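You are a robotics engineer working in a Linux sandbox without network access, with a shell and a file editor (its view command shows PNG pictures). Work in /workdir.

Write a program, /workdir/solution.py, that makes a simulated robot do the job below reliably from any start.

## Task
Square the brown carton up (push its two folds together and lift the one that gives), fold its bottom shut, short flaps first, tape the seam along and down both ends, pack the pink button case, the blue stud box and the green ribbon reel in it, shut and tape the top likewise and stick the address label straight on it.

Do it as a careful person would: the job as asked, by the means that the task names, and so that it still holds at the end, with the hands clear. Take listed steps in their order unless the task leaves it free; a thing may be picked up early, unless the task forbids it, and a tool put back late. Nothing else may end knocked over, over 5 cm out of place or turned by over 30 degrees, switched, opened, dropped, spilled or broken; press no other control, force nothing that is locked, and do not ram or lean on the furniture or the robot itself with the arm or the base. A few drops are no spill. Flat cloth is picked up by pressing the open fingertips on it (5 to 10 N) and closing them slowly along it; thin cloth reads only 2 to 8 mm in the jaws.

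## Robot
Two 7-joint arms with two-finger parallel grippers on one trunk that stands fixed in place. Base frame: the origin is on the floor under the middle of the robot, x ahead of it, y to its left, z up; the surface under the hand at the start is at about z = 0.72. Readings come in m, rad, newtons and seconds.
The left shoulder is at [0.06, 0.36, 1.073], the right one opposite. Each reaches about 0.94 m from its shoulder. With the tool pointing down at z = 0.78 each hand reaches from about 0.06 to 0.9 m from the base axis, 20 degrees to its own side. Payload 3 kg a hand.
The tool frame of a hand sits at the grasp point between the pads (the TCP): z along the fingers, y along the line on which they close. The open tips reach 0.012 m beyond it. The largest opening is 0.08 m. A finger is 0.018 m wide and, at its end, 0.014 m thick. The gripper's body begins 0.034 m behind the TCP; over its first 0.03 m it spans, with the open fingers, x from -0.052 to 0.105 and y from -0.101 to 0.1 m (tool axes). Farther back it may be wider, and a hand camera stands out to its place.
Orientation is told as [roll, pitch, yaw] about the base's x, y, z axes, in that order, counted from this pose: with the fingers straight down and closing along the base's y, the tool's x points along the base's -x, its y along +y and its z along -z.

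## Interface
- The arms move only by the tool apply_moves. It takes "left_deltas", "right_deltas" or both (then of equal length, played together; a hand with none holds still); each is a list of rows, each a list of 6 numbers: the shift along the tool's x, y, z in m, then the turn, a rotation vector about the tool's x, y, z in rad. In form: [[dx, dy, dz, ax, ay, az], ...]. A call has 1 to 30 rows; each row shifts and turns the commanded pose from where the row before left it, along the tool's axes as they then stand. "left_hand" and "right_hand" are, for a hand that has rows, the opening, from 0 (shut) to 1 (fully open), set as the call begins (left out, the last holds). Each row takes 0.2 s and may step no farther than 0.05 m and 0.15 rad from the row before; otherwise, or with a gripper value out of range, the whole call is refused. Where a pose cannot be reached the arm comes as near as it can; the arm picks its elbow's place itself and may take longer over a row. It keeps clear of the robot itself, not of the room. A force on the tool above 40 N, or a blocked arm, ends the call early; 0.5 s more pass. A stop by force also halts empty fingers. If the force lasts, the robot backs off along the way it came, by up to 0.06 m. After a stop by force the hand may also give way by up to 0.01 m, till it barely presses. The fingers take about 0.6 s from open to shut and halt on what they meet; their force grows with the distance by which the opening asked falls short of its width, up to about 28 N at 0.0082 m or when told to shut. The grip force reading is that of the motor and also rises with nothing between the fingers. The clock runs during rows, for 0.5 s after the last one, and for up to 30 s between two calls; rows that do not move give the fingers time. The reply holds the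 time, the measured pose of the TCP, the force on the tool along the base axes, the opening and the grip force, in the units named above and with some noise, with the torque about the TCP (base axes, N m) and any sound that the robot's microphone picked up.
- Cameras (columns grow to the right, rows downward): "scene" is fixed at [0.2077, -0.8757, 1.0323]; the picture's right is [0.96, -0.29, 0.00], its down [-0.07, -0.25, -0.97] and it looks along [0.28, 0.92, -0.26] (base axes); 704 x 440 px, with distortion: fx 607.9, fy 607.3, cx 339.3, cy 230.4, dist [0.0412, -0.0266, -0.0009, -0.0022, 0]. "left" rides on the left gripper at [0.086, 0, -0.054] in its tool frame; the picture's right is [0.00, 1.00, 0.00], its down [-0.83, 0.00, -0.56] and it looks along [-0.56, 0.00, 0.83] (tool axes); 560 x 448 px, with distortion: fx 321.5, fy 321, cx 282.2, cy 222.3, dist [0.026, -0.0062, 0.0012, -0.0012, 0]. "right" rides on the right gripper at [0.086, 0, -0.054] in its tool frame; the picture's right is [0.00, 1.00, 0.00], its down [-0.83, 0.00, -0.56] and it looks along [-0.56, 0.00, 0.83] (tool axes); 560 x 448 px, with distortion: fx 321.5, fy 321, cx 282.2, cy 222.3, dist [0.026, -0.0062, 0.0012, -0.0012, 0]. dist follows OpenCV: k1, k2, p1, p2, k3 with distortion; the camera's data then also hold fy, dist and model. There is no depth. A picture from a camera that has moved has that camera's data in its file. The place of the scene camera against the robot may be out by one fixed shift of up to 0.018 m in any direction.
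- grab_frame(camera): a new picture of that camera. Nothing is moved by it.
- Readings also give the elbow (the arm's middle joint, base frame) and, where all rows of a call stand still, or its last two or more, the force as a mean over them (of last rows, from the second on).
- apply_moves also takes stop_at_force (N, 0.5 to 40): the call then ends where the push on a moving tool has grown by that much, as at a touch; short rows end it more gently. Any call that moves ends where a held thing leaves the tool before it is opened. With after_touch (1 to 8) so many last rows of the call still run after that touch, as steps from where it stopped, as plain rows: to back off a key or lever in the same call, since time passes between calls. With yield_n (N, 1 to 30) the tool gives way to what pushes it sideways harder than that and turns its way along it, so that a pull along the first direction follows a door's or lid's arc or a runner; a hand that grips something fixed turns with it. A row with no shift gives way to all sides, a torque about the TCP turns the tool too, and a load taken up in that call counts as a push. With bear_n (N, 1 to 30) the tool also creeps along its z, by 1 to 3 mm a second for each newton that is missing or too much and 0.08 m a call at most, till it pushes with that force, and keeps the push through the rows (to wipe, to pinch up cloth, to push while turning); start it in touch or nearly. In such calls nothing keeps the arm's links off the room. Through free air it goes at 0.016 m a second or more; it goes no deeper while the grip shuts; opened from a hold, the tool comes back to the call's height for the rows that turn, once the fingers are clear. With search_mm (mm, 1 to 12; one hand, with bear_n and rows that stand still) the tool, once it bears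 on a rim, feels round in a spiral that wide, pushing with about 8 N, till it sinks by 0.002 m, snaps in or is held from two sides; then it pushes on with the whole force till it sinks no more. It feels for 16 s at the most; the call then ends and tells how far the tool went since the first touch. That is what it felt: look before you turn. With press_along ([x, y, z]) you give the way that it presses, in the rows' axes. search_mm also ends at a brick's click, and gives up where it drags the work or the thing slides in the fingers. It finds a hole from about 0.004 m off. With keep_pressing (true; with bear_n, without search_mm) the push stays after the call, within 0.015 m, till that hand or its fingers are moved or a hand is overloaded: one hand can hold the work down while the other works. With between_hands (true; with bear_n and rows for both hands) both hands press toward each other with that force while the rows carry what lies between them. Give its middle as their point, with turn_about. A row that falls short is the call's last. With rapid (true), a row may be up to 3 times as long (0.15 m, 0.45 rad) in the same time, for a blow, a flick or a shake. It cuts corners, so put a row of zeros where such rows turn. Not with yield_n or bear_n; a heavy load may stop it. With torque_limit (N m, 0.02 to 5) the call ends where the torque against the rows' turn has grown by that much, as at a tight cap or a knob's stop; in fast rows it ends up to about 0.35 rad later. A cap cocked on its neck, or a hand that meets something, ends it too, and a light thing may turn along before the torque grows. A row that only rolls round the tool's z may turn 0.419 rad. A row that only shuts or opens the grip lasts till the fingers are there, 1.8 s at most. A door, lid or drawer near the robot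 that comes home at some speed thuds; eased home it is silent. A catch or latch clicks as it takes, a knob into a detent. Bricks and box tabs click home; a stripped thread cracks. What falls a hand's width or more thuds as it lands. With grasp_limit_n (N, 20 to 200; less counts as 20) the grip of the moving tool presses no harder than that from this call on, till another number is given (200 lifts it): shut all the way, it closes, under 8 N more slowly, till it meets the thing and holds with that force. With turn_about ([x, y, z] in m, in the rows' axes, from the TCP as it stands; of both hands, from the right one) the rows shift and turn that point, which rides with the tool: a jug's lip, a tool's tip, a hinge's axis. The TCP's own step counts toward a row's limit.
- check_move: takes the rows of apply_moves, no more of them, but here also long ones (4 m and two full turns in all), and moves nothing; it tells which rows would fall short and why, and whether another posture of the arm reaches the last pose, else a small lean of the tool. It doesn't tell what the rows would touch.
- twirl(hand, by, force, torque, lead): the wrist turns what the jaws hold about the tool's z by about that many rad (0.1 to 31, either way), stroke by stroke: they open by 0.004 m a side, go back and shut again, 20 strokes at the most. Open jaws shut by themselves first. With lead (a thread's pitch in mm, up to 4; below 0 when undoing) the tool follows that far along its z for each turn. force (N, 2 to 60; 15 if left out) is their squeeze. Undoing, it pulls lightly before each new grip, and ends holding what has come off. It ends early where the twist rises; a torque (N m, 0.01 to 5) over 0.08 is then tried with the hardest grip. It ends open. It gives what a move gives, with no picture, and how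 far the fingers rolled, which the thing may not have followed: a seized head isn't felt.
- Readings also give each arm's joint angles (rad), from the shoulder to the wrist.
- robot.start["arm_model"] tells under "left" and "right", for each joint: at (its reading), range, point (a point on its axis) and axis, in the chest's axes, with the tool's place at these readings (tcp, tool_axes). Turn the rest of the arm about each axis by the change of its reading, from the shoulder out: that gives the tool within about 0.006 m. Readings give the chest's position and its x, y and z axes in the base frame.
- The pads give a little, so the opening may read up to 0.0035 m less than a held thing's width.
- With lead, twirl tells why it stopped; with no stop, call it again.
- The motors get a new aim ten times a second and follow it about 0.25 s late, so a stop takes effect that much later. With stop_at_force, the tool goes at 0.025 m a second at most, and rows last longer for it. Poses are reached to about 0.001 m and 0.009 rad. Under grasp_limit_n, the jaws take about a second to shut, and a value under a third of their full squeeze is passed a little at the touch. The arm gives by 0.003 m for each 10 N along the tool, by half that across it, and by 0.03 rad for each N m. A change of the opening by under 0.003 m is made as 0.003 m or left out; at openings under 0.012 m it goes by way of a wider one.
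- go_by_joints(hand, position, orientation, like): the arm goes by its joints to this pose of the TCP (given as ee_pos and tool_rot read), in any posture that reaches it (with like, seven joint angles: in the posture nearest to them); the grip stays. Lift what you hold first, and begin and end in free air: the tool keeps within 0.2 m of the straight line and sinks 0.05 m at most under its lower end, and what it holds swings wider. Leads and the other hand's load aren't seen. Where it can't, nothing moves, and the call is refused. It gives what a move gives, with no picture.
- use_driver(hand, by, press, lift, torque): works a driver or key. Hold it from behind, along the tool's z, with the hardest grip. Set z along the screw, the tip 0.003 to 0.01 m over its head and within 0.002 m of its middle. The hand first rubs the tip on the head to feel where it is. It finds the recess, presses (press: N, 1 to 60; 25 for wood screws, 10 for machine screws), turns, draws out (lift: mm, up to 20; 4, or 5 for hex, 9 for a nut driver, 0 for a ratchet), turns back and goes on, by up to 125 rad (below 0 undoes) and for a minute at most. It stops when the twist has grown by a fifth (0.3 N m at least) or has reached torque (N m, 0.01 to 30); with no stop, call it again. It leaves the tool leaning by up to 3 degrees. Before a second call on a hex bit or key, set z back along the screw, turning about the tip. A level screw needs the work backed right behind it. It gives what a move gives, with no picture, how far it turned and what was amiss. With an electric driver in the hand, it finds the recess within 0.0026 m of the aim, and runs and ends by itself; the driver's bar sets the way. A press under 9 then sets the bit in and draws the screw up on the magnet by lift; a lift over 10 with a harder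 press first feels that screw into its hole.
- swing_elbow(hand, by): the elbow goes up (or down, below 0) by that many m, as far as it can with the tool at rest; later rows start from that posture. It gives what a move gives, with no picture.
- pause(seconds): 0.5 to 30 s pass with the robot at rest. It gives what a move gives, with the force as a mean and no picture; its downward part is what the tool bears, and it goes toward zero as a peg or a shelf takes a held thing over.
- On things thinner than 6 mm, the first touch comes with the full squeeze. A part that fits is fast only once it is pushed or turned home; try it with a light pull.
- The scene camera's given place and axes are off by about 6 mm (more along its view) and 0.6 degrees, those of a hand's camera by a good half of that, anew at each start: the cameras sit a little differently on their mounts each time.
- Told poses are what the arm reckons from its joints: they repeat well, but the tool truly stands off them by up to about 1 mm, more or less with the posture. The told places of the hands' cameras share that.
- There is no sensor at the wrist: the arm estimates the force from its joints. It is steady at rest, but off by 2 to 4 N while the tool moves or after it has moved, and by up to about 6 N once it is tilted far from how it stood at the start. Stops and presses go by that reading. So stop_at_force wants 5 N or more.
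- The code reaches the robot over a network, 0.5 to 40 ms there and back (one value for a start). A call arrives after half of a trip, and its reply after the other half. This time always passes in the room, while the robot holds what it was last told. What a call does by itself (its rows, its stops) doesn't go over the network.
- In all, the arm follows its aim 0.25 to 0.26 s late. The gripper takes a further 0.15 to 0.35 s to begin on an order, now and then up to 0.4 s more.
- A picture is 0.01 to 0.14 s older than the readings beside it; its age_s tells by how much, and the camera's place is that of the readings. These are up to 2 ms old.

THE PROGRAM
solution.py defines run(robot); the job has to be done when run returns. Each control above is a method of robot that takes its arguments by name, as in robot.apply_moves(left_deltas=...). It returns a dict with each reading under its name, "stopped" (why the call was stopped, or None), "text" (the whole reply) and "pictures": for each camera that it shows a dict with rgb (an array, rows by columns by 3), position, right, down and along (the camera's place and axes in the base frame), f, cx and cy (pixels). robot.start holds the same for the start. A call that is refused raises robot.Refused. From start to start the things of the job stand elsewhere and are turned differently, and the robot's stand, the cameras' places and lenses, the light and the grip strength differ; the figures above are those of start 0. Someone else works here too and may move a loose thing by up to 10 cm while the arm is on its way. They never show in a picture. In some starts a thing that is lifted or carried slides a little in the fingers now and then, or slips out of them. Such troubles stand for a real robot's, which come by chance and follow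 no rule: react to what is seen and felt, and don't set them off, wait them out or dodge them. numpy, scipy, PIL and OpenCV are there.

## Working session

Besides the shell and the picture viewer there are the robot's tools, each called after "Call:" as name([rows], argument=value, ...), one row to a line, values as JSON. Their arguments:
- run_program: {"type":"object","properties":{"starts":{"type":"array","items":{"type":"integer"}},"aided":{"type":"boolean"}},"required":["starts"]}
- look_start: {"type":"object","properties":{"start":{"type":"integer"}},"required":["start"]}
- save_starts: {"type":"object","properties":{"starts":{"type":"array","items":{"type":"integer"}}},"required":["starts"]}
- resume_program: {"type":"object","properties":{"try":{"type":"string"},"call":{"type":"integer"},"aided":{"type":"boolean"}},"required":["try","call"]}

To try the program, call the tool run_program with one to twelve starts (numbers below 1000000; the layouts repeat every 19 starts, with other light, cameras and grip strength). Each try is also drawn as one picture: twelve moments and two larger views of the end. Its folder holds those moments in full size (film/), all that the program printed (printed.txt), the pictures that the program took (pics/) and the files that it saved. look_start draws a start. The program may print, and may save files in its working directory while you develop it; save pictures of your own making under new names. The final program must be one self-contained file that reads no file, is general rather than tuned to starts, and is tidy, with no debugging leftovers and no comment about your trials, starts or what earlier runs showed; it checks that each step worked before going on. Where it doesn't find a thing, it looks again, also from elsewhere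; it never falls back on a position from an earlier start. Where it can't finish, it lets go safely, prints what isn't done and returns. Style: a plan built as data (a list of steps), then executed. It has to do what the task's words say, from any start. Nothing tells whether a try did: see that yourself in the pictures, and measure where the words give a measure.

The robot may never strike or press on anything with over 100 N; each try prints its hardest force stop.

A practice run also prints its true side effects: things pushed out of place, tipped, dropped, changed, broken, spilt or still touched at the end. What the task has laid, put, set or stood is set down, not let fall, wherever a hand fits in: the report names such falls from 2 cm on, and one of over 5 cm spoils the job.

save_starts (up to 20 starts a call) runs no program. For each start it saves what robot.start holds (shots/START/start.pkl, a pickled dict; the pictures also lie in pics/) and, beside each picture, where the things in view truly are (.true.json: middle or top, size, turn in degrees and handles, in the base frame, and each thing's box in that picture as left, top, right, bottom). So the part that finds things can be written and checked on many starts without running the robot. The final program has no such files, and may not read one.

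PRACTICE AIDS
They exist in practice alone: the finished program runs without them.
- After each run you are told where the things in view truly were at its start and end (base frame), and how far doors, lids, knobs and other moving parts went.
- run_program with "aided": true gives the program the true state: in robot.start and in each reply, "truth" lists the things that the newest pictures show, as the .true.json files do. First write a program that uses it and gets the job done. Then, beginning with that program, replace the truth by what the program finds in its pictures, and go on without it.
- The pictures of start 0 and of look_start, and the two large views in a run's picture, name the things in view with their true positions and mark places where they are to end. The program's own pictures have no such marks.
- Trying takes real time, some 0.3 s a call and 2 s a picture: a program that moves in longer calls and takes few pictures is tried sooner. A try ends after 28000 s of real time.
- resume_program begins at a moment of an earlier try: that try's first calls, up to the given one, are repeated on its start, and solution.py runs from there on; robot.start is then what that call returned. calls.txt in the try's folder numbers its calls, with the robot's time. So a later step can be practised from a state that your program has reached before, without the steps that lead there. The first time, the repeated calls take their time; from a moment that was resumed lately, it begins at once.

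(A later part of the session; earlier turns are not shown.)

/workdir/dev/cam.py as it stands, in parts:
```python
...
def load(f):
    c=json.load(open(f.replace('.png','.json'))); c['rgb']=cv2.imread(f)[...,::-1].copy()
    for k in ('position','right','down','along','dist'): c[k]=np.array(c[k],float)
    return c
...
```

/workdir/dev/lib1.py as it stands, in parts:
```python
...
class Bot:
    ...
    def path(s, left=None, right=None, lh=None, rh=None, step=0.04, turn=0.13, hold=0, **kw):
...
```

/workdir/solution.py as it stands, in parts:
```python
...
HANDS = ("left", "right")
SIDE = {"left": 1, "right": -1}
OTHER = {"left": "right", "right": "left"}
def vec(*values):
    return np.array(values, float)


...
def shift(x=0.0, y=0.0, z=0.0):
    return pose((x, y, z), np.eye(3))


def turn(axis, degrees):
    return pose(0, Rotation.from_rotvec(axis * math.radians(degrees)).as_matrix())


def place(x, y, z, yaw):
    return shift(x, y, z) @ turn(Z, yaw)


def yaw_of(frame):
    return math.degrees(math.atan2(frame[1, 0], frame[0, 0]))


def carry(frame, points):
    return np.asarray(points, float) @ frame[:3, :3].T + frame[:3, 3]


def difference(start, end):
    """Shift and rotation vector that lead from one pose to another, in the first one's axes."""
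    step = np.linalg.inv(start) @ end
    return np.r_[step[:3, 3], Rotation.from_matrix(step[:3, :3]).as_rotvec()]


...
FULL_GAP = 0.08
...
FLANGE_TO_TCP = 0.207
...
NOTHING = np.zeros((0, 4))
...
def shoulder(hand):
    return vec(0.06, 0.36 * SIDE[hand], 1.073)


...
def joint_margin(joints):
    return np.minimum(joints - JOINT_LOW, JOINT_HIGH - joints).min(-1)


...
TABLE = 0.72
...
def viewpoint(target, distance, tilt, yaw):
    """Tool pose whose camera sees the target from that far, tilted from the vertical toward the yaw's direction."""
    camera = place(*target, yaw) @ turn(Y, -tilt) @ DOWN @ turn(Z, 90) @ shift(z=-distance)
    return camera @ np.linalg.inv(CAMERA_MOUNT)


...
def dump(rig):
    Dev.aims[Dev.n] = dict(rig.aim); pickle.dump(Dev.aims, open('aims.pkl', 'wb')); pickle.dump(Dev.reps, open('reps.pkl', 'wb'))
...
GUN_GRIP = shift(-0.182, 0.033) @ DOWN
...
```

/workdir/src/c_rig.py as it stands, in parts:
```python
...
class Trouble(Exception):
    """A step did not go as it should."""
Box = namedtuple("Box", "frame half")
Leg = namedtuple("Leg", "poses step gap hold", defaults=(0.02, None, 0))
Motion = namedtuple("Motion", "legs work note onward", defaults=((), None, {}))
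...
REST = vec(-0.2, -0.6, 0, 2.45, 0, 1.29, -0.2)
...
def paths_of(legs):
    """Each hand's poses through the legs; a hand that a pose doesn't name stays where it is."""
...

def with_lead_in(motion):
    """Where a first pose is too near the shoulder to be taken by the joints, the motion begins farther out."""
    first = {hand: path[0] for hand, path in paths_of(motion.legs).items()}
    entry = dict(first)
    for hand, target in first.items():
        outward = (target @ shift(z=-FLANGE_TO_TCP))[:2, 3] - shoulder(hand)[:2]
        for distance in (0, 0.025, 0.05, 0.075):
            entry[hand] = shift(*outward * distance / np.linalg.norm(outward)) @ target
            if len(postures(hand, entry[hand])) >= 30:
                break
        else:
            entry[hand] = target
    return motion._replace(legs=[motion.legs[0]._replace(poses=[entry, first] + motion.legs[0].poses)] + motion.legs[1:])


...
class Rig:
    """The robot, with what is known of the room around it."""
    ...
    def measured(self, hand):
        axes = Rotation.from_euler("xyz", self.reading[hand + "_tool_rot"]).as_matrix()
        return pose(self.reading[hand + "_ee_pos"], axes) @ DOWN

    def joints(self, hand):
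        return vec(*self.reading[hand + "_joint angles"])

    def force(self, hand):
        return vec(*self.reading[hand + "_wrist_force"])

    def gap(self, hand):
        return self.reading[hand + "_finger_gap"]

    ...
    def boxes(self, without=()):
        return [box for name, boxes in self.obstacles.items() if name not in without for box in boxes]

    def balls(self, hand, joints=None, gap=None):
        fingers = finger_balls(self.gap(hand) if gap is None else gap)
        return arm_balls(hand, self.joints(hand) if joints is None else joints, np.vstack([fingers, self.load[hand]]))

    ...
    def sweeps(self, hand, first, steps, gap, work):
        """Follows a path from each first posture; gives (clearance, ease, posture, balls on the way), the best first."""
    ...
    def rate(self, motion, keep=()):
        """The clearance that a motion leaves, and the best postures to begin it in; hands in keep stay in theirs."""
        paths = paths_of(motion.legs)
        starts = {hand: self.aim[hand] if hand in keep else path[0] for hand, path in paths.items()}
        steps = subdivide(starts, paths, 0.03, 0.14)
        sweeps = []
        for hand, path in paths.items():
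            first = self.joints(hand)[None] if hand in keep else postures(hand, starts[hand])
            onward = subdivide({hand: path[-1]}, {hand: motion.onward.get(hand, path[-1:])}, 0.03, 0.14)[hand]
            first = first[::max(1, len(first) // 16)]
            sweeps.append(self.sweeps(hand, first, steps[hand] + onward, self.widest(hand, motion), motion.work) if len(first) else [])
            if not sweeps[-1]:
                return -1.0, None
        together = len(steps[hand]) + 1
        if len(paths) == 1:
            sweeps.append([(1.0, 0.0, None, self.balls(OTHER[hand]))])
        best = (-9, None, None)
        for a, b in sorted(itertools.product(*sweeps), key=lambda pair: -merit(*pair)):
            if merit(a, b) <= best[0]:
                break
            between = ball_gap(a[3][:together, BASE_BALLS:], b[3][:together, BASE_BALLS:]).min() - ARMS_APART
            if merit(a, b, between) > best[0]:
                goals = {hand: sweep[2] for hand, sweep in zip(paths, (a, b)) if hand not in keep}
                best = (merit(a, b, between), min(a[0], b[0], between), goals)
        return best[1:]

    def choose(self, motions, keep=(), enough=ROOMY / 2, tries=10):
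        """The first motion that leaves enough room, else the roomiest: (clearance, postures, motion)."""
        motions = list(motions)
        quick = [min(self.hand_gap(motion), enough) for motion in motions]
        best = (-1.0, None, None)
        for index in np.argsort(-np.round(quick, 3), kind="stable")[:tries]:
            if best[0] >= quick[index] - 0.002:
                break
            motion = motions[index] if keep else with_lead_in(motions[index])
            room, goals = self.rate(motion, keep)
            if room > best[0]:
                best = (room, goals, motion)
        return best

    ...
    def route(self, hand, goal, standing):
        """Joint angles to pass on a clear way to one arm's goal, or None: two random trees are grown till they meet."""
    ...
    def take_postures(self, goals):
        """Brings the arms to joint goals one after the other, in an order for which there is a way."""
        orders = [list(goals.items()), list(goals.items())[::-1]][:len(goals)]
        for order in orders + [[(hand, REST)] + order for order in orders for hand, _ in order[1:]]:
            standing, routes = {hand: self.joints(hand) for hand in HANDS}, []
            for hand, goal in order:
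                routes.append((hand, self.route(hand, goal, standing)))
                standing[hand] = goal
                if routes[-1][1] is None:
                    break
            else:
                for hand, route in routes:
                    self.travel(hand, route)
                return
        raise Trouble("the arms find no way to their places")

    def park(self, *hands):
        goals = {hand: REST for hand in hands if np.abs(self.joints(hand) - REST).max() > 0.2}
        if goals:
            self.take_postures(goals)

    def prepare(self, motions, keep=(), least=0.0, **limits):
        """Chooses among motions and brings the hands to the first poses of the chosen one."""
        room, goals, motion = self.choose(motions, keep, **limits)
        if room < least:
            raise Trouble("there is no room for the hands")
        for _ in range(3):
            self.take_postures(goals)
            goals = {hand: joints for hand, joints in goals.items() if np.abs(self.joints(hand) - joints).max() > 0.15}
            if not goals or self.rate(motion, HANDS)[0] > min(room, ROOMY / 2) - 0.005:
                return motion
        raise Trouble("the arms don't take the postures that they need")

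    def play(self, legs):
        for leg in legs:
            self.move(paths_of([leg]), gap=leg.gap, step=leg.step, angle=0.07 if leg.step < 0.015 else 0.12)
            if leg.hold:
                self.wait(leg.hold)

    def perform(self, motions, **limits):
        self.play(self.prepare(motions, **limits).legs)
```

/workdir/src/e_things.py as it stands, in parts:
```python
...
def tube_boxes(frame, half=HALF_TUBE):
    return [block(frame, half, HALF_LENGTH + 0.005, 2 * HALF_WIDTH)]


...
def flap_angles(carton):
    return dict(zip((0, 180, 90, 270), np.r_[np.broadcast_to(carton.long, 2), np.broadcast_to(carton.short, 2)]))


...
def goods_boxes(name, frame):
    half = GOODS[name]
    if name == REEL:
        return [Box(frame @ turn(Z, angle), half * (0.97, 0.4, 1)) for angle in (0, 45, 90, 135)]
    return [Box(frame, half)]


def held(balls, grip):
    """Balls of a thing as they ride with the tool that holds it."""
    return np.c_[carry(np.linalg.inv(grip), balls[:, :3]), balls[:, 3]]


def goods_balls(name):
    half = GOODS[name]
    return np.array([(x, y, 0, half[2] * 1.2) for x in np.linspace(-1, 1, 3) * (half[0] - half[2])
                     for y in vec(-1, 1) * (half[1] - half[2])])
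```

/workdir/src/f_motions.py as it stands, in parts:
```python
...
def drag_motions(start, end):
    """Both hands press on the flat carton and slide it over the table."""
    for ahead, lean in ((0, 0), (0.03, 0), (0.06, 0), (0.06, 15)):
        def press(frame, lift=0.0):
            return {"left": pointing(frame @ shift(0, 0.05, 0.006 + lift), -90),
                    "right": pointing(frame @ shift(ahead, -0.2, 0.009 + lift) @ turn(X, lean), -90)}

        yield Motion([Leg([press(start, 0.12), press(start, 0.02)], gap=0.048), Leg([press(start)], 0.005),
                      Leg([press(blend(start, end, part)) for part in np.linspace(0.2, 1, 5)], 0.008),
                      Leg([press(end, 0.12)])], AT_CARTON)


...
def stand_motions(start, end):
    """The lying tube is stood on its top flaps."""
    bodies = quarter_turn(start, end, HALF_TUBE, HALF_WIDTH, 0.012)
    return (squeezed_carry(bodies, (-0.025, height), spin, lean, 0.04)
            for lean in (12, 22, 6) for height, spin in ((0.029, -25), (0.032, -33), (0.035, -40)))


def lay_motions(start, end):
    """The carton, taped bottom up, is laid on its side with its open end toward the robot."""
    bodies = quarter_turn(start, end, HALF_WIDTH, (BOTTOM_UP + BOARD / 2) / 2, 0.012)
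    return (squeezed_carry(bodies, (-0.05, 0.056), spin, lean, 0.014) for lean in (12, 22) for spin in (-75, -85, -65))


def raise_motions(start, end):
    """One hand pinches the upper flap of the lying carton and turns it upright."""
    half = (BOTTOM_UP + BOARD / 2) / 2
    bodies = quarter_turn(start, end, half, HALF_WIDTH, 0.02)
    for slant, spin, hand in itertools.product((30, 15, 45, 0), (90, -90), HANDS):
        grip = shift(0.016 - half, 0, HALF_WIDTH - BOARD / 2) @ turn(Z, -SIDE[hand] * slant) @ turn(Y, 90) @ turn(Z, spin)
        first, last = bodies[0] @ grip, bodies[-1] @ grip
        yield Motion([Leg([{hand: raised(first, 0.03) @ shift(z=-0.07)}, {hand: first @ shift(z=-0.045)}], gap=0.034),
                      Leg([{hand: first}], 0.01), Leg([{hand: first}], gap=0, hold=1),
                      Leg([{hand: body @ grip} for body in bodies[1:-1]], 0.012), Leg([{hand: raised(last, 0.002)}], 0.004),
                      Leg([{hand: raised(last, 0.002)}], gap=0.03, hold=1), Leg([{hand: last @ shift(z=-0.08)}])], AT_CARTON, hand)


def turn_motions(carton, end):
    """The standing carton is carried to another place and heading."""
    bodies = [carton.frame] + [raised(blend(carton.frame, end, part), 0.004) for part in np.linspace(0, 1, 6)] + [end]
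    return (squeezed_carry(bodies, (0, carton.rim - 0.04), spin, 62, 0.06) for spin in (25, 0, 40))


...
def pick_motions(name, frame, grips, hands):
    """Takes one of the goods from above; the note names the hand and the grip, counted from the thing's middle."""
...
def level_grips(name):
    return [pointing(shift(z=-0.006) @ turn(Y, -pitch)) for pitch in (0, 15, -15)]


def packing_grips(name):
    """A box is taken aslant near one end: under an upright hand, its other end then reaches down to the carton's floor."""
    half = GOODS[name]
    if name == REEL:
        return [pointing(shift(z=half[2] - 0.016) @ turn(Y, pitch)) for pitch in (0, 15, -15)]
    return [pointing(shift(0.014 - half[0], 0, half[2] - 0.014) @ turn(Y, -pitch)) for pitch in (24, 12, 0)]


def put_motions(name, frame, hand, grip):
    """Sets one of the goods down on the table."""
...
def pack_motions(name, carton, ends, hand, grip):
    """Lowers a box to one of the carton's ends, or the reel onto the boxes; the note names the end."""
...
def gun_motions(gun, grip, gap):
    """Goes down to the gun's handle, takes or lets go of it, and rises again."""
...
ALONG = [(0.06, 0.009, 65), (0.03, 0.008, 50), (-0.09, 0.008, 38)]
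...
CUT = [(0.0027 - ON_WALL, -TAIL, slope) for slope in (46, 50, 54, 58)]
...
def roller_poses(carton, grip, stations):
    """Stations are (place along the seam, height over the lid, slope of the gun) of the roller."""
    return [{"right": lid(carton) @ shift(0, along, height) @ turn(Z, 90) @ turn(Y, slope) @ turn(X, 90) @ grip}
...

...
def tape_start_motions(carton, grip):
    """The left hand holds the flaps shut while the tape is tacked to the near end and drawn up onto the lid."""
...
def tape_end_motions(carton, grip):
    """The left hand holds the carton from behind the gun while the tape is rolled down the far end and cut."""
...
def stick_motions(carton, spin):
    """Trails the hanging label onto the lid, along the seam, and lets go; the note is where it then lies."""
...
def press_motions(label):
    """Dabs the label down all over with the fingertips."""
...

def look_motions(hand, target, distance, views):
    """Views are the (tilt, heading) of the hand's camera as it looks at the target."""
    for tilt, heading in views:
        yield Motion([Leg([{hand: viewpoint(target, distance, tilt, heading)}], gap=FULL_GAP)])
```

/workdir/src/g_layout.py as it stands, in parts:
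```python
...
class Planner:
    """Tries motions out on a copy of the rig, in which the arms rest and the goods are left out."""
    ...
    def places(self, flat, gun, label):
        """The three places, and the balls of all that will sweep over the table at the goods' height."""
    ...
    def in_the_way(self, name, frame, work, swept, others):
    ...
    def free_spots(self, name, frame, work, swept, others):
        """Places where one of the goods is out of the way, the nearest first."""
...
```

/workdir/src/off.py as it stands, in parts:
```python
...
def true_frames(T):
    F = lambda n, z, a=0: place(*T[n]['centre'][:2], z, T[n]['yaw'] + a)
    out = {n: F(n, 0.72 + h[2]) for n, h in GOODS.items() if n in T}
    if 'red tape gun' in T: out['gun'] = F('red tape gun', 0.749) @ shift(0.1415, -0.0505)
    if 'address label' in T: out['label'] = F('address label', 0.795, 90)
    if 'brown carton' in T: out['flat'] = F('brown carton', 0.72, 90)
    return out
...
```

```bash
cd /workdir/src; python3 - <<'E'
s=open('f_motions.py').read()
s=s.replace('''def look_motions(hand, target, distance, views):
    """Views are the (tilt, heading) of the hand's camera as it looks at the target."""
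    for tilt, heading in views:
        yield Motion([Leg([{hand: viewpoint(target, distance, tilt, heading)}], gap=FULL_GAP)])
''','''def look_motions(target, distance, views):
    """Views are {hand: (tilt, heading)} of cameras that look at the target."""
    for view in views:
        yield Motion([Leg([{hand: viewpoint(target, distance, *angles) for hand, angles in view.items()}], gap=FULL_GAP)])
''')
open('f_motions.py','w').write(s)
s=open('c_rig.py').read()
s=s.replace('''        """The clearance that a motion leaves, and the best postures to begin it in; hands in keep stay in theirs."""''','''        """The clearance that a motion leaves, and the best postures to begin it in; a hand without a part goes to rest.

        The hands in keep stay in the postures that they have.
        """''')
s=s.replace('''        if len(paths) == 1:
            sweeps.append([(1.0, 0.0, None, self.balls(OTHER[hand]))])
''','''        hands = (*paths, OTHER[hand])[:2]
        if len(paths) == 1:
            sweeps.append([(1.0, 0.0, REST, self.balls(OTHER[hand], None if OTHER[hand] in keep else REST))])
''')
s=s.replace("for hand, sweep in zip(paths, (a, b)) if hand not in keep}","for hand, sweep in zip(hands, (a, b)) if hand not in keep}")
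s=s.replace("motion = motions[index] if keep else with_lead_in(motions[index])","motion = with_lead_in(motions[index], keep)")
s=s.replace("def with_lead_in(motion):","def with_lead_in(motion, keep):")
s=s.replace("first = {hand: path[0] for hand, path in paths_of(motion.legs).items()}\n    entry = dict(first)\n    for hand, target in first.items():\n        outward = (target @ shift(z=-FLANGE_TO_TCP))[:2, 3] - shoulder(hand)[:2]\n        for distance in (0, 0.025, 0.05, 0.075):",
"first = {hand: path[0] for hand, path in paths_of(motion.legs).items()}\n    entry = dict(first)\n    for hand, target in first.items():\n        outward = (target @ shift(z=-FLANGE_TO_TCP))[:2, 3] - shoulder(hand)[:2]\n        for distance in () if hand in keep else (0, 0.025, 0.05, 0.075):")
s=s.replace('''        """Brings the arms to joint goals one after the other, in an order for which there is a way."""
''','''        """Brings the arms to joint goals one after the other, in an order for which there is a way."""
        goals = {hand: goal for hand, goal in goals.items() if goal is not REST or np.abs(self.joints(hand) - REST).max() > 0.2}
        if not goals:
            return
''')
s=s.replace('''    def park(self, *hands):
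        goals = {hand: REST for hand in hands if np.abs(self.joints(hand) - REST).max() > 0.2}
        if goals:
            self.take_postures(goals)
''','''    def park(self, *hands):
        self.take_postures({hand: REST for hand in hands})
''')
s=s.replace("if np.abs(self.joints(hand) - joints).max() > 0.15}","if np.abs(self.joints(hand) - joints).max() > 0.2}")
s=s.replace('''    def perform(self, motions, **limits):
        self.play(self.prepare(motions, **limits).legs)
''','''    def perform(self, motions, **limits):
        motion = self.prepare(motions, **limits)
        self.play(motion.legs)
        return motion

    def picture(self, camera):
        return self.call("grab_frame", camera=camera)["pictures"][camera]
''')
open('c_rig.py','w').write(s)
E
cat > k_job.py <<'E'


# ---------------------------------------------------------------- the steps of the job

Sight = namedtuple("Sight", "obstacle boxes middle distance views")
BOTH_SIDES = [{"left": (tilt, -left), "right": (tilt, right)}
              for tilt, left, right in ((28, 70, 70), (28, 50, 90), (28, 90, 50), (35, 60, 60), (35, 100, 100), (20, 90, 90))]


def from_above(*hands):
    return [{hand: (tilt, -SIDE[hand] * heading)} for tilt in (12, 25) for heading in (0, 45, 90, -45, 135) for hand in hands]


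SIGHTS = {
    "flat carton": Sight("carton", flat_boxes, lambda frame: carry(frame, (0, -0.07, 0)), 0.38, BOTH_SIDES),
    "squared carton": Sight("carton", tube_boxes, lambda frame: carry(frame, (0, 0, 0.09)), 0.36, BOTH_SIDES),
    "lying carton": Sight("carton", lambda frame: tube_boxes(frame, 0.085), lambda frame: carry(frame, (0, 0, 0.09)), 0.36, BOTH_SIDES),
    "carton": Sight("carton", standing_boxes, lambda carton: carry(carton.frame, (0, 0, carton.rim)), 0.33, BOTH_SIDES),
    "tape gun": Sight("gun", gun_boxes, lambda frame: carry(frame, (-0.12, 0.04, 0)), 0.33, from_above("right")),
    "label": Sight("feeder", feeder_boxes, lambda frame: frame[:3, 3], 0.24, from_above("left")),
    **{name: Sight(name, lambda frame, name=name: goods_boxes(name, frame), lambda frame: frame[:3, 3], 0.27, from_above(*HANDS))
       for name in GOODS}}


def require(condition, complaint):
    if not condition:
        raise Trouble(complaint)


def frame_of(state):
    return state.frame if isinstance(state, Standing) else state


def apart(first, second, lever=0.1):
    """How far two poses differ, for points that lie a lever's length from their origins."""
    delta = difference(frame_of(first), frame_of(second))
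    return np.linalg.norm(delta[:3]) + lever * np.linalg.norm(delta[3:])


class Job:
    def __init__(self, robot):
        self.rig = Rig(robot)
        self.eyes = Eyes(self.rig)
        self.where = {}
        self.places = self.swept = self.grip = self.spin = self.gun_rest = self.label_target = None
        self.packed = {}

    def note(self, name, state):
        self.where[name] = state
        self.rig.obstacles[SIGHTS[name].obstacle] = SIGHTS[name].boxes(state)

    def locate(self, name, expected=None, keep=()):
        """Looks where a thing should be, and from other sides if it isn't made out there."""
        if expected is not None:
            self.note(name, expected)
        sight, pictures = SIGHTS[name], []
        views = [{hand: angles for hand, angles in view.items() if hand not in keep} for view in sight.views]
        for attempt, factor in enumerate((1, 1.3, 1.15)):
            motions = look_motions(sight.middle(self.where[name]), sight.distance * factor, views[attempt:])
            motion = self.rig.perform(motions, keep=keep, least=0.01)
            pictures += [self.rig.picture(hand) for hand in paths_of(motion.legs)]
            state = self.eyes.find(name, pictures, self.where[name])
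            if state is not None:
                self.note(name, state)
                return state
        raise Trouble(f"the {name} is not to be seen")

    def approach(self, name, motions):
        """Plays the first leg of a motion toward a thing and looks from there; if it has been moved, begins anew."""
        for _ in range(4):
            motion = self.rig.prepare(motions(self.where[name]))
            self.rig.play(motion.legs[:1])
            pictures = [self.rig.picture(hand) for hand in paths_of(motion.legs)]
            if self.eyes.confirms(name, pictures, self.where[name]):
                return motion._replace(legs=motion.legs[1:])
            self.rig.play([Leg(motion.legs[0].poses[::-1])])
            self.locate(name)
        raise Trouble(f"the {name} doesn't stay in its place")

    def act(self, name, motions):
        motion = self.approach(name, motions)
        self.rig.play(motion.legs)
        return motion

    def survey(self):
        for name, state in self.eyes.survey().items():
            self.note(name, state)
        self.places, self.swept = Planner(self.rig).places(*(self.where[name] for name in ("flat carton", "tape gun", "label")))

    def other_goods(self, name):
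        return {other: self.rig.obstacles[other] for other in GOODS if other != name and other in self.rig.obstacles}

    def take(self, name, grips, hands):
        self.locate(name)
        hand, grip = self.act(name, lambda frame: pick_motions(name, frame, grips, hands)).note
        require(abs(self.rig.gap(hand) - 2 * GOODS[name][1]) < 0.005, f"the {name} is not in the hand")
        del self.rig.obstacles[name]
        self.rig.load[hand] = held(goods_balls(name), grip)
        return hand, grip

    def make_room(self, name):
        rig, planner, others = self.rig, Planner(self.rig), self.other_goods(name)
        if not planner.in_the_way(name, self.where[name], self.places.work, self.swept, others):
            return
        for spot in itertools.islice(planner.free_spots(name, self.where[name], self.places.work, self.swept, others), 12):
            ways = [(hand, grip) for grip in level_grips(name) for hand in sorted(HANDS, key=lambda each: -SIDE[each] * (spot[1, 3] + 0.2))]
            for hand, grip in ways:
                if all(rig.choose(motions, enough=0.012)[0] > 0.008
                       for motions in (pick_motions(name, self.where[name], [grip], [hand]), put_motions(name, spot, hand, grip))):
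                    self.take(name, [grip], [hand])
                    rig.perform(put_motions(name, spot, hand, grip))
                    rig.load[hand] = NOTHING
                    self.note(name, spot)
                    return
        raise Trouble(f"there is no other place for the {name}")

    def drag(self):
        for _ in range(3):
            if apart(self.locate("flat carton"), self.places.flat) < 0.008:
                return
            self.act("flat carton", lambda frame: drag_motions(frame, self.places.flat))
            self.note("flat carton", self.places.flat)

    def square(self):
        self.act("flat carton", square_motions)
        self.locate("squared carton", self.where["flat carton"])

    def stand(self):
        self.act("squared carton", lambda frame: stand_motions(frame, self.places.work))
        self.locate("carton", Standing(self.places.work, BOTTOM_UP, 0, 0))

    def tuck(self):
        self.act("carton", tuck_motions)
        carton = self.locate("carton", self.where["carton"]._replace(short=90))
        require(np.min(carton.short) > 60, "a short flap stands up")

    def close(self):
        self.act("carton", close_motions)
        carton = self.locate("carton", self.where["carton"]._replace(long=50))
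        require(np.min(carton.long) > 35, "a long flap stands up")

    def spread(self):
        self.act("carton", spread_motions)
        carton = self.locate("carton", self.where["carton"]._replace(long=SPREAD))
        require(np.max(carton.long) < -35, "a long flap stands in the way")

    def take_gun(self):
        rig = self.rig
        self.locate("tape gun")
        self.act("tape gun", lambda frame: gun_motions(frame, GUN_GRIP, 0))
        require(abs(rig.gap("right") - HANDLE_WIDTH) < 0.004, "the tape gun is not in the hand")
        del rig.obstacles["gun"]
        self.grip = self.eyes.gun_grip([rig.picture("right")], GUN_GRIP)
        rig.load["right"] = held(GUN_BALLS, self.grip)

    def tape(self):
        rig = self.rig
        carton = self.where["carton"]._replace(short=90, long=90)
        rig.perform(tape_start_motions(carton, self.grip))
        self.note("carton", carton)
        rig.park("left")
        rig.play([Leg(roller_poses(carton, self.grip, ALONG), 0.004)])
        legs = rig.prepare(tape_end_motions(carton, self.grip), keep=("right",)).legs
        first, last = len(legs) - 3 - len(CUT), len(legs) - 3
        rig.play(legs[:first])
        rig.sounds.clear()
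        for leg in legs[first:last]:
            if "snap" not in rig.sounds:
                rig.play([leg])
        rig.play(legs[last:])
        require("snap" in rig.sounds, "the tape is not cut")

    def return_gun(self):
        self.rig.perform(gun_motions(self.where["tape gun"], self.grip, 0.05))
        self.rig.load["right"] = NOTHING
        self.note("tape gun", self.where["tape gun"])
        self.locate("carton")

    def shift_to(self, spot):
        self.act("carton", lambda carton: turn_motions(carton, getattr(self.places, spot)))
        self.locate("carton", self.where["carton"]._replace(frame=getattr(self.places, spot)))

    def lay(self):
        self.act("carton", lambda carton: lay_motions(carton.frame, self.places.flip))
        self.locate("lying carton", self.places.flip)

    def set_upright(self):
        self.act("lying carton", lambda frame: raise_motions(frame, self.places.work))
        self.locate("carton", Standing(self.places.work, UPRIGHT, 0, 0))

    def pack(self, name):
        hand, grip = self.take(name, packing_grips(name), HANDS)
        ends = [end for end in (1, -1) if name == REEL or end not in self.packed.values()]
        self.packed[name] = self.rig.perform(pack_motions(name, self.where["carton"], ends, hand, grip)).note
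        self.rig.load[hand] = NOTHING
        self.locate("carton")

    def peel(self):
        self.locate("label")
        self.spin = self.act("label", peel_motions).note
        self.rig.load["left"] = LABEL_BALLS
        self.rig.picture("left")

    def stick(self):
        self.label_target = self.rig.perform(stick_motions(self.where["carton"], self.spin)).note
        self.rig.load["left"] = NOTHING
        self.locate("carton")

    def press(self):
        self.rig.perform(press_motions(self.label_target))
        self.locate("carton")

    def clear_hands(self):
        self.rig.park(*HANDS)


# ---------------------------------------------------------------- the plan and its execution

Step = namedtuple("Step", "title action arguments", defaults=((),))


def sealing(side):
    return [Step(f"fold the short {side} flaps in", Job.tuck), Step(f"fold the long {side} flaps down", Job.close),
            Step("take the tape gun", Job.take_gun), Step(f"tape the {side}", Job.tape), Step("put the tape gun back", Job.return_gun)]


PLAN = [
    Step("look the table over", Job.survey),
    *(Step(f"move the {name} out of the way", Job.make_room, (name,)) for name in GOODS),
    Step("slide the flat carton to where there is room", Job.drag),
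    Step("square the carton up", Job.square),
    Step("stand it bottom up", Job.stand),
    *sealing("bottom"),
    Step("set the carton straight", Job.shift_to, ("flip",)),
    Step("lay it on its side", Job.lay),
    Step("stand it upright", Job.set_upright),
    Step("spread the long top flaps", Job.spread),
    *(Step(f"pack the {name}", Job.pack, (name,)) for name in GOODS),
    *sealing("top"),
    Step("peel the label off", Job.peel),
    Step("lay the label on the carton", Job.stick),
    Step("press the label down", Job.press),
    Step("take the hands away", Job.clear_hands)]


def execute(job, plan):
    for index, step in enumerate(plan):
        try:
            step.action(job, *step.arguments)
        except Trouble as trouble:
            print(f"Could not {step.title}: {trouble}")
            return


def run(robot):
    execute(Job(robot), PLAN)
E
cat > x_aided.py <<'E'


# ======================= aided eyes
def t_frame(t, z, a=0): return place(*t['centre'][:2], z, t['yaw'] + a)
def nearest_turn(frame, guess, period):
    k = round(((yaw_of(guess) - yaw_of(frame) + 180) % 360 - 180) / period); return frame @ turn(Z, k * period)
def t_walls(T):
    pts = {}
    for w in ('front', 'back', 'left', 'right'):
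        t = T.get('brown carton' if w == 'front' else 'brown carton %s wall' % w)
        if t: pts[w] = vec(*t['centre'])
    return pts
def t_standing(T, guess):
    pts = []
    for w, p in t_walls(T).items(): pts.append((w, p[:2]))
    for n, t in T.items():
        if n.startswith('brown') and n.endswith('flap'): pts.append((n.split()[2], vec(*t['pivot'][:2])))
    if len({w for w, _ in pts}) < 2: return None
    best = None
    for s in (1, -1):
        loc = np.array([dict(front=(0.0717, 0), back=(-0.0717, 0), left=(0, s * 0.1067), right=(0, -s * 0.1067))[w] for w, _ in pts]); P = np.array([p for _, p in pts])
        a, b = (loc - loc.mean(0)) @ (1, 1j), (P - P.mean(0)) @ (1, 1j); r = (b * a.conj()).sum(); r /= abs(r)
        c = P.mean(0) @ (1, 1j) - r * (loc.mean(0) @ (1, 1j)); e = np.abs(b - r * a).max()
        if best is None or e < best[0]: best = (e, place(c.real, c.imag, TABLE, math.degrees(np.angle(r))))
    frame = nearest_turn(best[1], guess.frame, 180); ang = flap_angles(guess)
    for n, t in T.items():
        if n.startswith('brown') and n.endswith(('top' if guess.rim == UPRIGHT else 'bottom') + ' flap'):
            p = carry(np.linalg.inv(frame), t['pivot']); ang[round(math.degrees(math.atan2(p[1], p[0])) / 90) * 90 % 360] = t['now']
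    return Standing(frame, guess.rim, vec(ang[90], ang[270]), vec(ang[0], ang[180]))
def t_state(name, T, guess):
    if name == 'carton': return t_standing(T, guess)
    key = {'tape gun': 'red tape gun', 'label': 'address label'}.get(name, 'brown carton' if 'carton' in name else name)
    if key not in T: return None
    t = T[key]
    if name == 'tape gun': return t_frame(t, 0.749) @ shift(0.1415, -0.0505)
    if name == 'label': return t_frame(t, 0.795, 90)
    if name in GOODS: return nearest_turn(t_frame(t, TABLE + GOODS[name][2]), np.eye(4) if guess is None else guess, 1 if name == REEL else 180)
    f = t_frame(t, TABLE, 90)
    if name == 'flat carton': return f
    f = nearest_turn(f, guess, 180)
    if name == 'squared carton':
        back = T.get('brown carton back wall')
        if back is None or back['centre'][2] < TABLE + 0.12: return None
        return f
    return f @ shift(-0.0346) if t['tilt'] % 180 < 10 or t['tilt'] > 170 else None
class Eyes:
    def __init__(self, rig): self.rig = rig
    def survey(self):
        rig = self.rig
        views = {"left": [((0.47, 0.08, TABLE), 0.46, 12, 0), ((0.52, 0.0, TABLE), 0.42, 25, -85), ((0.72, -0.15, 0.8), 0.45, 50, -35)],
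                 "right": [((0.47, -0.42, TABLE), 0.46, 12, 0), ((0.52, -0.2, TABLE), 0.42, 25, 85), ((0.72, -0.25, 0.8), 0.45, 50, 15)]}
        rig.obstacles['unknown'] = [Box(shift(0.7, 0, 0.6), vec(0.5, 1.2, 0.25)), Box(shift(0.94, -0.5, 0.8), vec(0.2, 0.7, 0.2))]; T = {}
        for hand in views:
            for target, distance, tilt, heading in views[hand]:
                rig.perform(look_motions(target, distance, [{hand: (tilt, heading)}])); T.update(rig.picture(hand)['truth'])
        del rig.obstacles['unknown']; L = T['leaflet']['centre']; Dev.L = L
        rig.obstacles['table'] = [Box(shift(L[0] - 0.2, L[1] - 0.6, 0.62), vec(0.29, 1.01, 0.1))]
        rig.obstacles['leaflet'] = [Box(shift(L[0], L[1], 0.853) @ turn(Y, 36) @ shift(0.02), vec(0.022, 0.21, 0.165))]
        rig.obstacles['clutter'] = [Box(shift(L[0] + x, L[1] + y, 0.72), vec(0.022, 0.022, 0.11)) for x, y in ((-0.161, -0.408), (-0.241, -0.45), (-0.161, -0.493))]
        return {n: t_state(n, T, None) for n in ('flat carton', 'tape gun', 'label', *GOODS)}
    def find(self, name, pictures, guess):
        T = {}
        for p in pictures: T.update(p['truth'])
        s = t_state(name, T, guess); Dev.looks.append(('find', name, [p['n'] for p in pictures], guess, s))
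        if s is not None:
            d = np.linalg.inv(frame_of(guess)) @ frame_of(s)
            print('   see', Dev.n, name, 'off', fm(d[:2, 3] * 1000, 0), '%.1f' % yaw_of(d), (fm(s.short, 0) + ' / ' + fm(s.long, 0)) if name == 'carton' else '', [t['now'] for n, t in T.items() if n.endswith('wall')] if 'carton' in name else '')
        return s
    def confirms(self, name, pictures, guess):
        T = {}
        for p in pictures: T.update(p['truth'])
        s = t_state(name, T, guess); Dev.looks.append(('confirm', name, [p['n'] for p in pictures], guess, s))
        if s is None: print('   confirm: unseen', name); return True
        if apart(s, guess) > 0.006: print('   MOVED', Dev.n, name, fm(difference(frame_of(guess), frame_of(s)))); return False
        return True
    def gun_grip(self, pictures, guess):
        t = pictures[0]['truth']['red tape gun']; g = np.linalg.inv(t_frame(t, t['centre'][2]) @ shift(0.1415, -0.0505)) @ self.rig.measured('right')
        print('   grip', Dev.n, fm(difference(guess, g), 4), t['tilt']); Dev.looks.append(('grip', 'tape gun', [p['n'] for p in pictures], guess, g))
        return guess
E
cat > dev_log.py <<'E'


# ======================= development harness
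import pickle, glob, re, time, builtins, traceback, io
np.set_printoptions(precision=4, suppress=True, linewidth=160)
_LOG = open("log.txt", "w")
def print(*a):
    _LOG.write(" ".join(str(x) for x in a) + "\n"); _LOG.flush()
def fm(v, k=3): return ' '.join('%.*f' % (k, x) for x in np.ravel(v))
class Dev:
    n = 0; loud = False; reps = {}; looks = []; truths = {}; last = {}; L = None; worst = 0
_call, _move, _prepare, _travel, _picture = Rig.call, Rig.move, Rig.prepare, Rig.travel, Rig.picture
def call(self, control, **a):
    try: rep = _call(self, control, **a)
    except Trouble as e: print('   REFUSED', Dev.n, str(e)[18:70], a.get('hand'), a.get('like') and fm(a['like'], 2)); raise
    Dev.n += 1
    Dev.reps[Dev.n] = {k: v for k, v in self.reading.items() if k not in ('pictures', 'arm_model', 'text', 'truth')} | dict(control=control, aim=dict(self.aim))
    if control == 'grab_frame':
        T = {t['name']: t for t in rep.get('truth', []) or []}; Dev.truths[Dev.n] = T
        for p in rep['pictures'].values(): p['truth'] = T; p['n'] = Dev.n
        for n, t in T.items():
            if 'centre' in t and 'now' not in t:
                o = Dev.last.get(n)
                if o and np.abs(vec(*t['centre']) - o['centre']).max() > 0.004 and ('carton' not in n) and not any(len(l) for l in self.load.values()): print('   (%d %s %s %s -> %s %s t%s)' % (Dev.n, n, fm(o['centre']), o['yaw'], fm(t['centre']), t['yaw'], t['tilt']))
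                Dev.last[n] = t
    extra = [l for l in rep['text'].split('\n') if l and 'so far' not in l and not re.match(r'(t|left_|right_|chest|left joints|right joints|truth)[^:]*: [-\[\d]', l) and not l.startswith(('stopped', 'taken', 'heard'))]
    if rep.get('stopped') and 'stop_at_force' not in a: print('   STOP', Dev.n, rep['stopped'][:200])
    if control != 'grab_frame' and extra: print('   TEXT', Dev.n, [l[:150] for l in extra])
    heard = [s for s in str(rep.get('heard', '')).replace(' ', '').split(',') if s and s != 'rip']
    if heard: print('   heard', Dev.n, heard)
    return rep
def move(self, paths, **k):
    r = _move(self, paths, **k)
    for h in paths:
        e = (self.measured(h) - self.aim[h])[:3, 3] * 1000
        if Dev.loud or np.linalg.norm(e) > 9 or np.linalg.norm(self.force(h)) > 25:
            print(f"   [{Dev.n}] {h[0]} p={fm(self.measured(h)[:3,3])} e={fm(e,1)} F={fm(self.force(h),1)} g={self.gap(h)}" + (f" q={fm(self.joints(h),2)}" if joint_margin(self.joints(h)) < 0.1 else ''))
    return r
_choose = Rig.choose
def choose(self, *a, **k):
    r = _choose(self, *a, **k); Dev.room = r[0]; return r
def prepare(self, *a, **k):
    try: return _prepare(self, *a, **k)
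    finally:
        if Dev.room < 0.012 or Dev.loud: print('   room', Dev.n, '%.0f' % (1000 * Dev.room))
def travel(self, hand, route):
    _travel(self, hand, route); d = np.abs(self.joints(hand) - route[-1]).max()
    if d > 0.2: print('   travel', Dev.n, hand, len(route), 'off %.2f' % d)
Rig.call, Rig.move, Rig.prepare, Rig.travel, Rig.choose = call, move, prepare, travel, choose
class _P(pickle.Pickler):
    def persistent_id(self, o):
        if isinstance(o, tuple) and hasattr(o, '_fields'): return (type(o).__name__, tuple(o))
        if isinstance(o, Rig): return ('rig', ())
class _U(pickle.Unpickler):
    def persistent_load(self, i): return Dev.rig if i[0] == 'rig' else globals()[i[0]](*i[1])
def dumps(o): f = io.BytesIO(); _P(f).dump(o); return f.getvalue()
def loads(b): return _U(io.BytesIO(b)).load()
def snapshot(job, index):
    return dumps(dict(index=index, job={k: v for k, v in vars(job).items() if k not in ('rig', 'eyes')}, eyes={k: v for k, v in vars(job.eyes).items() if k != 'rig'},
                      rig={k: getattr(job.rig, k) for k in ('aim', 'load', 'obstacles')}))
def run(robot):
    job = Job(robot); Dev.rig = job.rig; states = {}; first = 0; t0 = time.time()
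    if RESUME:
        here = robot.start['t']
        for f in sorted(glob.glob('/workdir/runs/%s*/states.pkl' % RESUME)):
            old = pickle.load(open(f, 'rb'))
            for n, (t, b) in old.items():
                if abs(t - here) < 0.3 and np.abs(loads(b)['rig']['aim']['left'][:3, 3] - robot.start['left_ee_pos']).max() < 0.02:
                    s = loads(b); first = s['index']; Dev.n = n; vars(job).update(s['job']); vars(job.eyes).update(s['eyes']); vars(job.rig).update(s['rig']); states = {k: v for k, v in old.items() if k < n}
        print('resumed', Dev.n, first)
    def logged(index, step):
        def action(job, *a):
            print('== %d @%d t=%.0f (%.0fs) %s' % (index, Dev.n, job.rig.reading['t'], time.time() - t0, step.title))
            if Dev.step != index: states[Dev.n] = (job.rig.reading['t'], snapshot(job, index)); pickle.dump(states, open('states.pkl', 'wb'))
            Dev.step = index; Dev.loud = index in LOUD
            if index >= STOP: raise SystemExit
            r = step.action(job, *a)
            if index == 0: print('   places', ' | '.join('%s %.0f' % (fm(f[:2, 3]), yaw_of(f)) for f in job.places))
            if SCENE: job.rig.picture('scene')
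            return r
        return step._replace(action=action)
    Dev.step = None
    try: execute(job, [logged(i, s) for i, s in enumerate(PLAN)][first:])
    except SystemExit: pass
    except Exception: print(traceback.format_exc())
    finally:
        print('== end @%d t=%.0f (%.0fs)' % (Dev.n, job.rig.reading['t'], time.time() - t0))
        open('data.pkl', 'wb').write(dumps(dict(reps=Dev.reps, looks=Dev.looks, truths=Dev.truths)))
E
cat > mk.sh <<'E'
# mk.sh aided|real [RESUME='082' LOUD=(3,) STOP=9 SCENE=1]
cd /workdir/src; mode=$1; shift
{ cat [a-w]_*.py; [ $mode = aided ] && cat x_aided.py; echo; echo "RESUME=None; LOUD=(); STOP=99; SCENE=0"; for a in "$@"; do echo "$a"; done; cat dev_log.py; } > ../solution.py; python3 -m py_compile ../solution.py
E
mv dev_log.py y_log.py; sed -i 's/dev_log.py/y_log.py/' mk.sh; ls [a-w]_*.py; bash mk.sh aided SCENE=1; grep -n "pictures\[" ../solution.py | head
```

```text
a_math.py
b_arm.py
c_rig.py
d_see.py
e_things.py
f_motions.py
g_layout.py
k_job.py
1460:        t = pictures[0]['truth']['red tape gun']; g = np.linalg.inv(t_frame(t, t['centre'][2]) @ shift(0.1415, -0.0505)) @ self.rig.measured('right')
```

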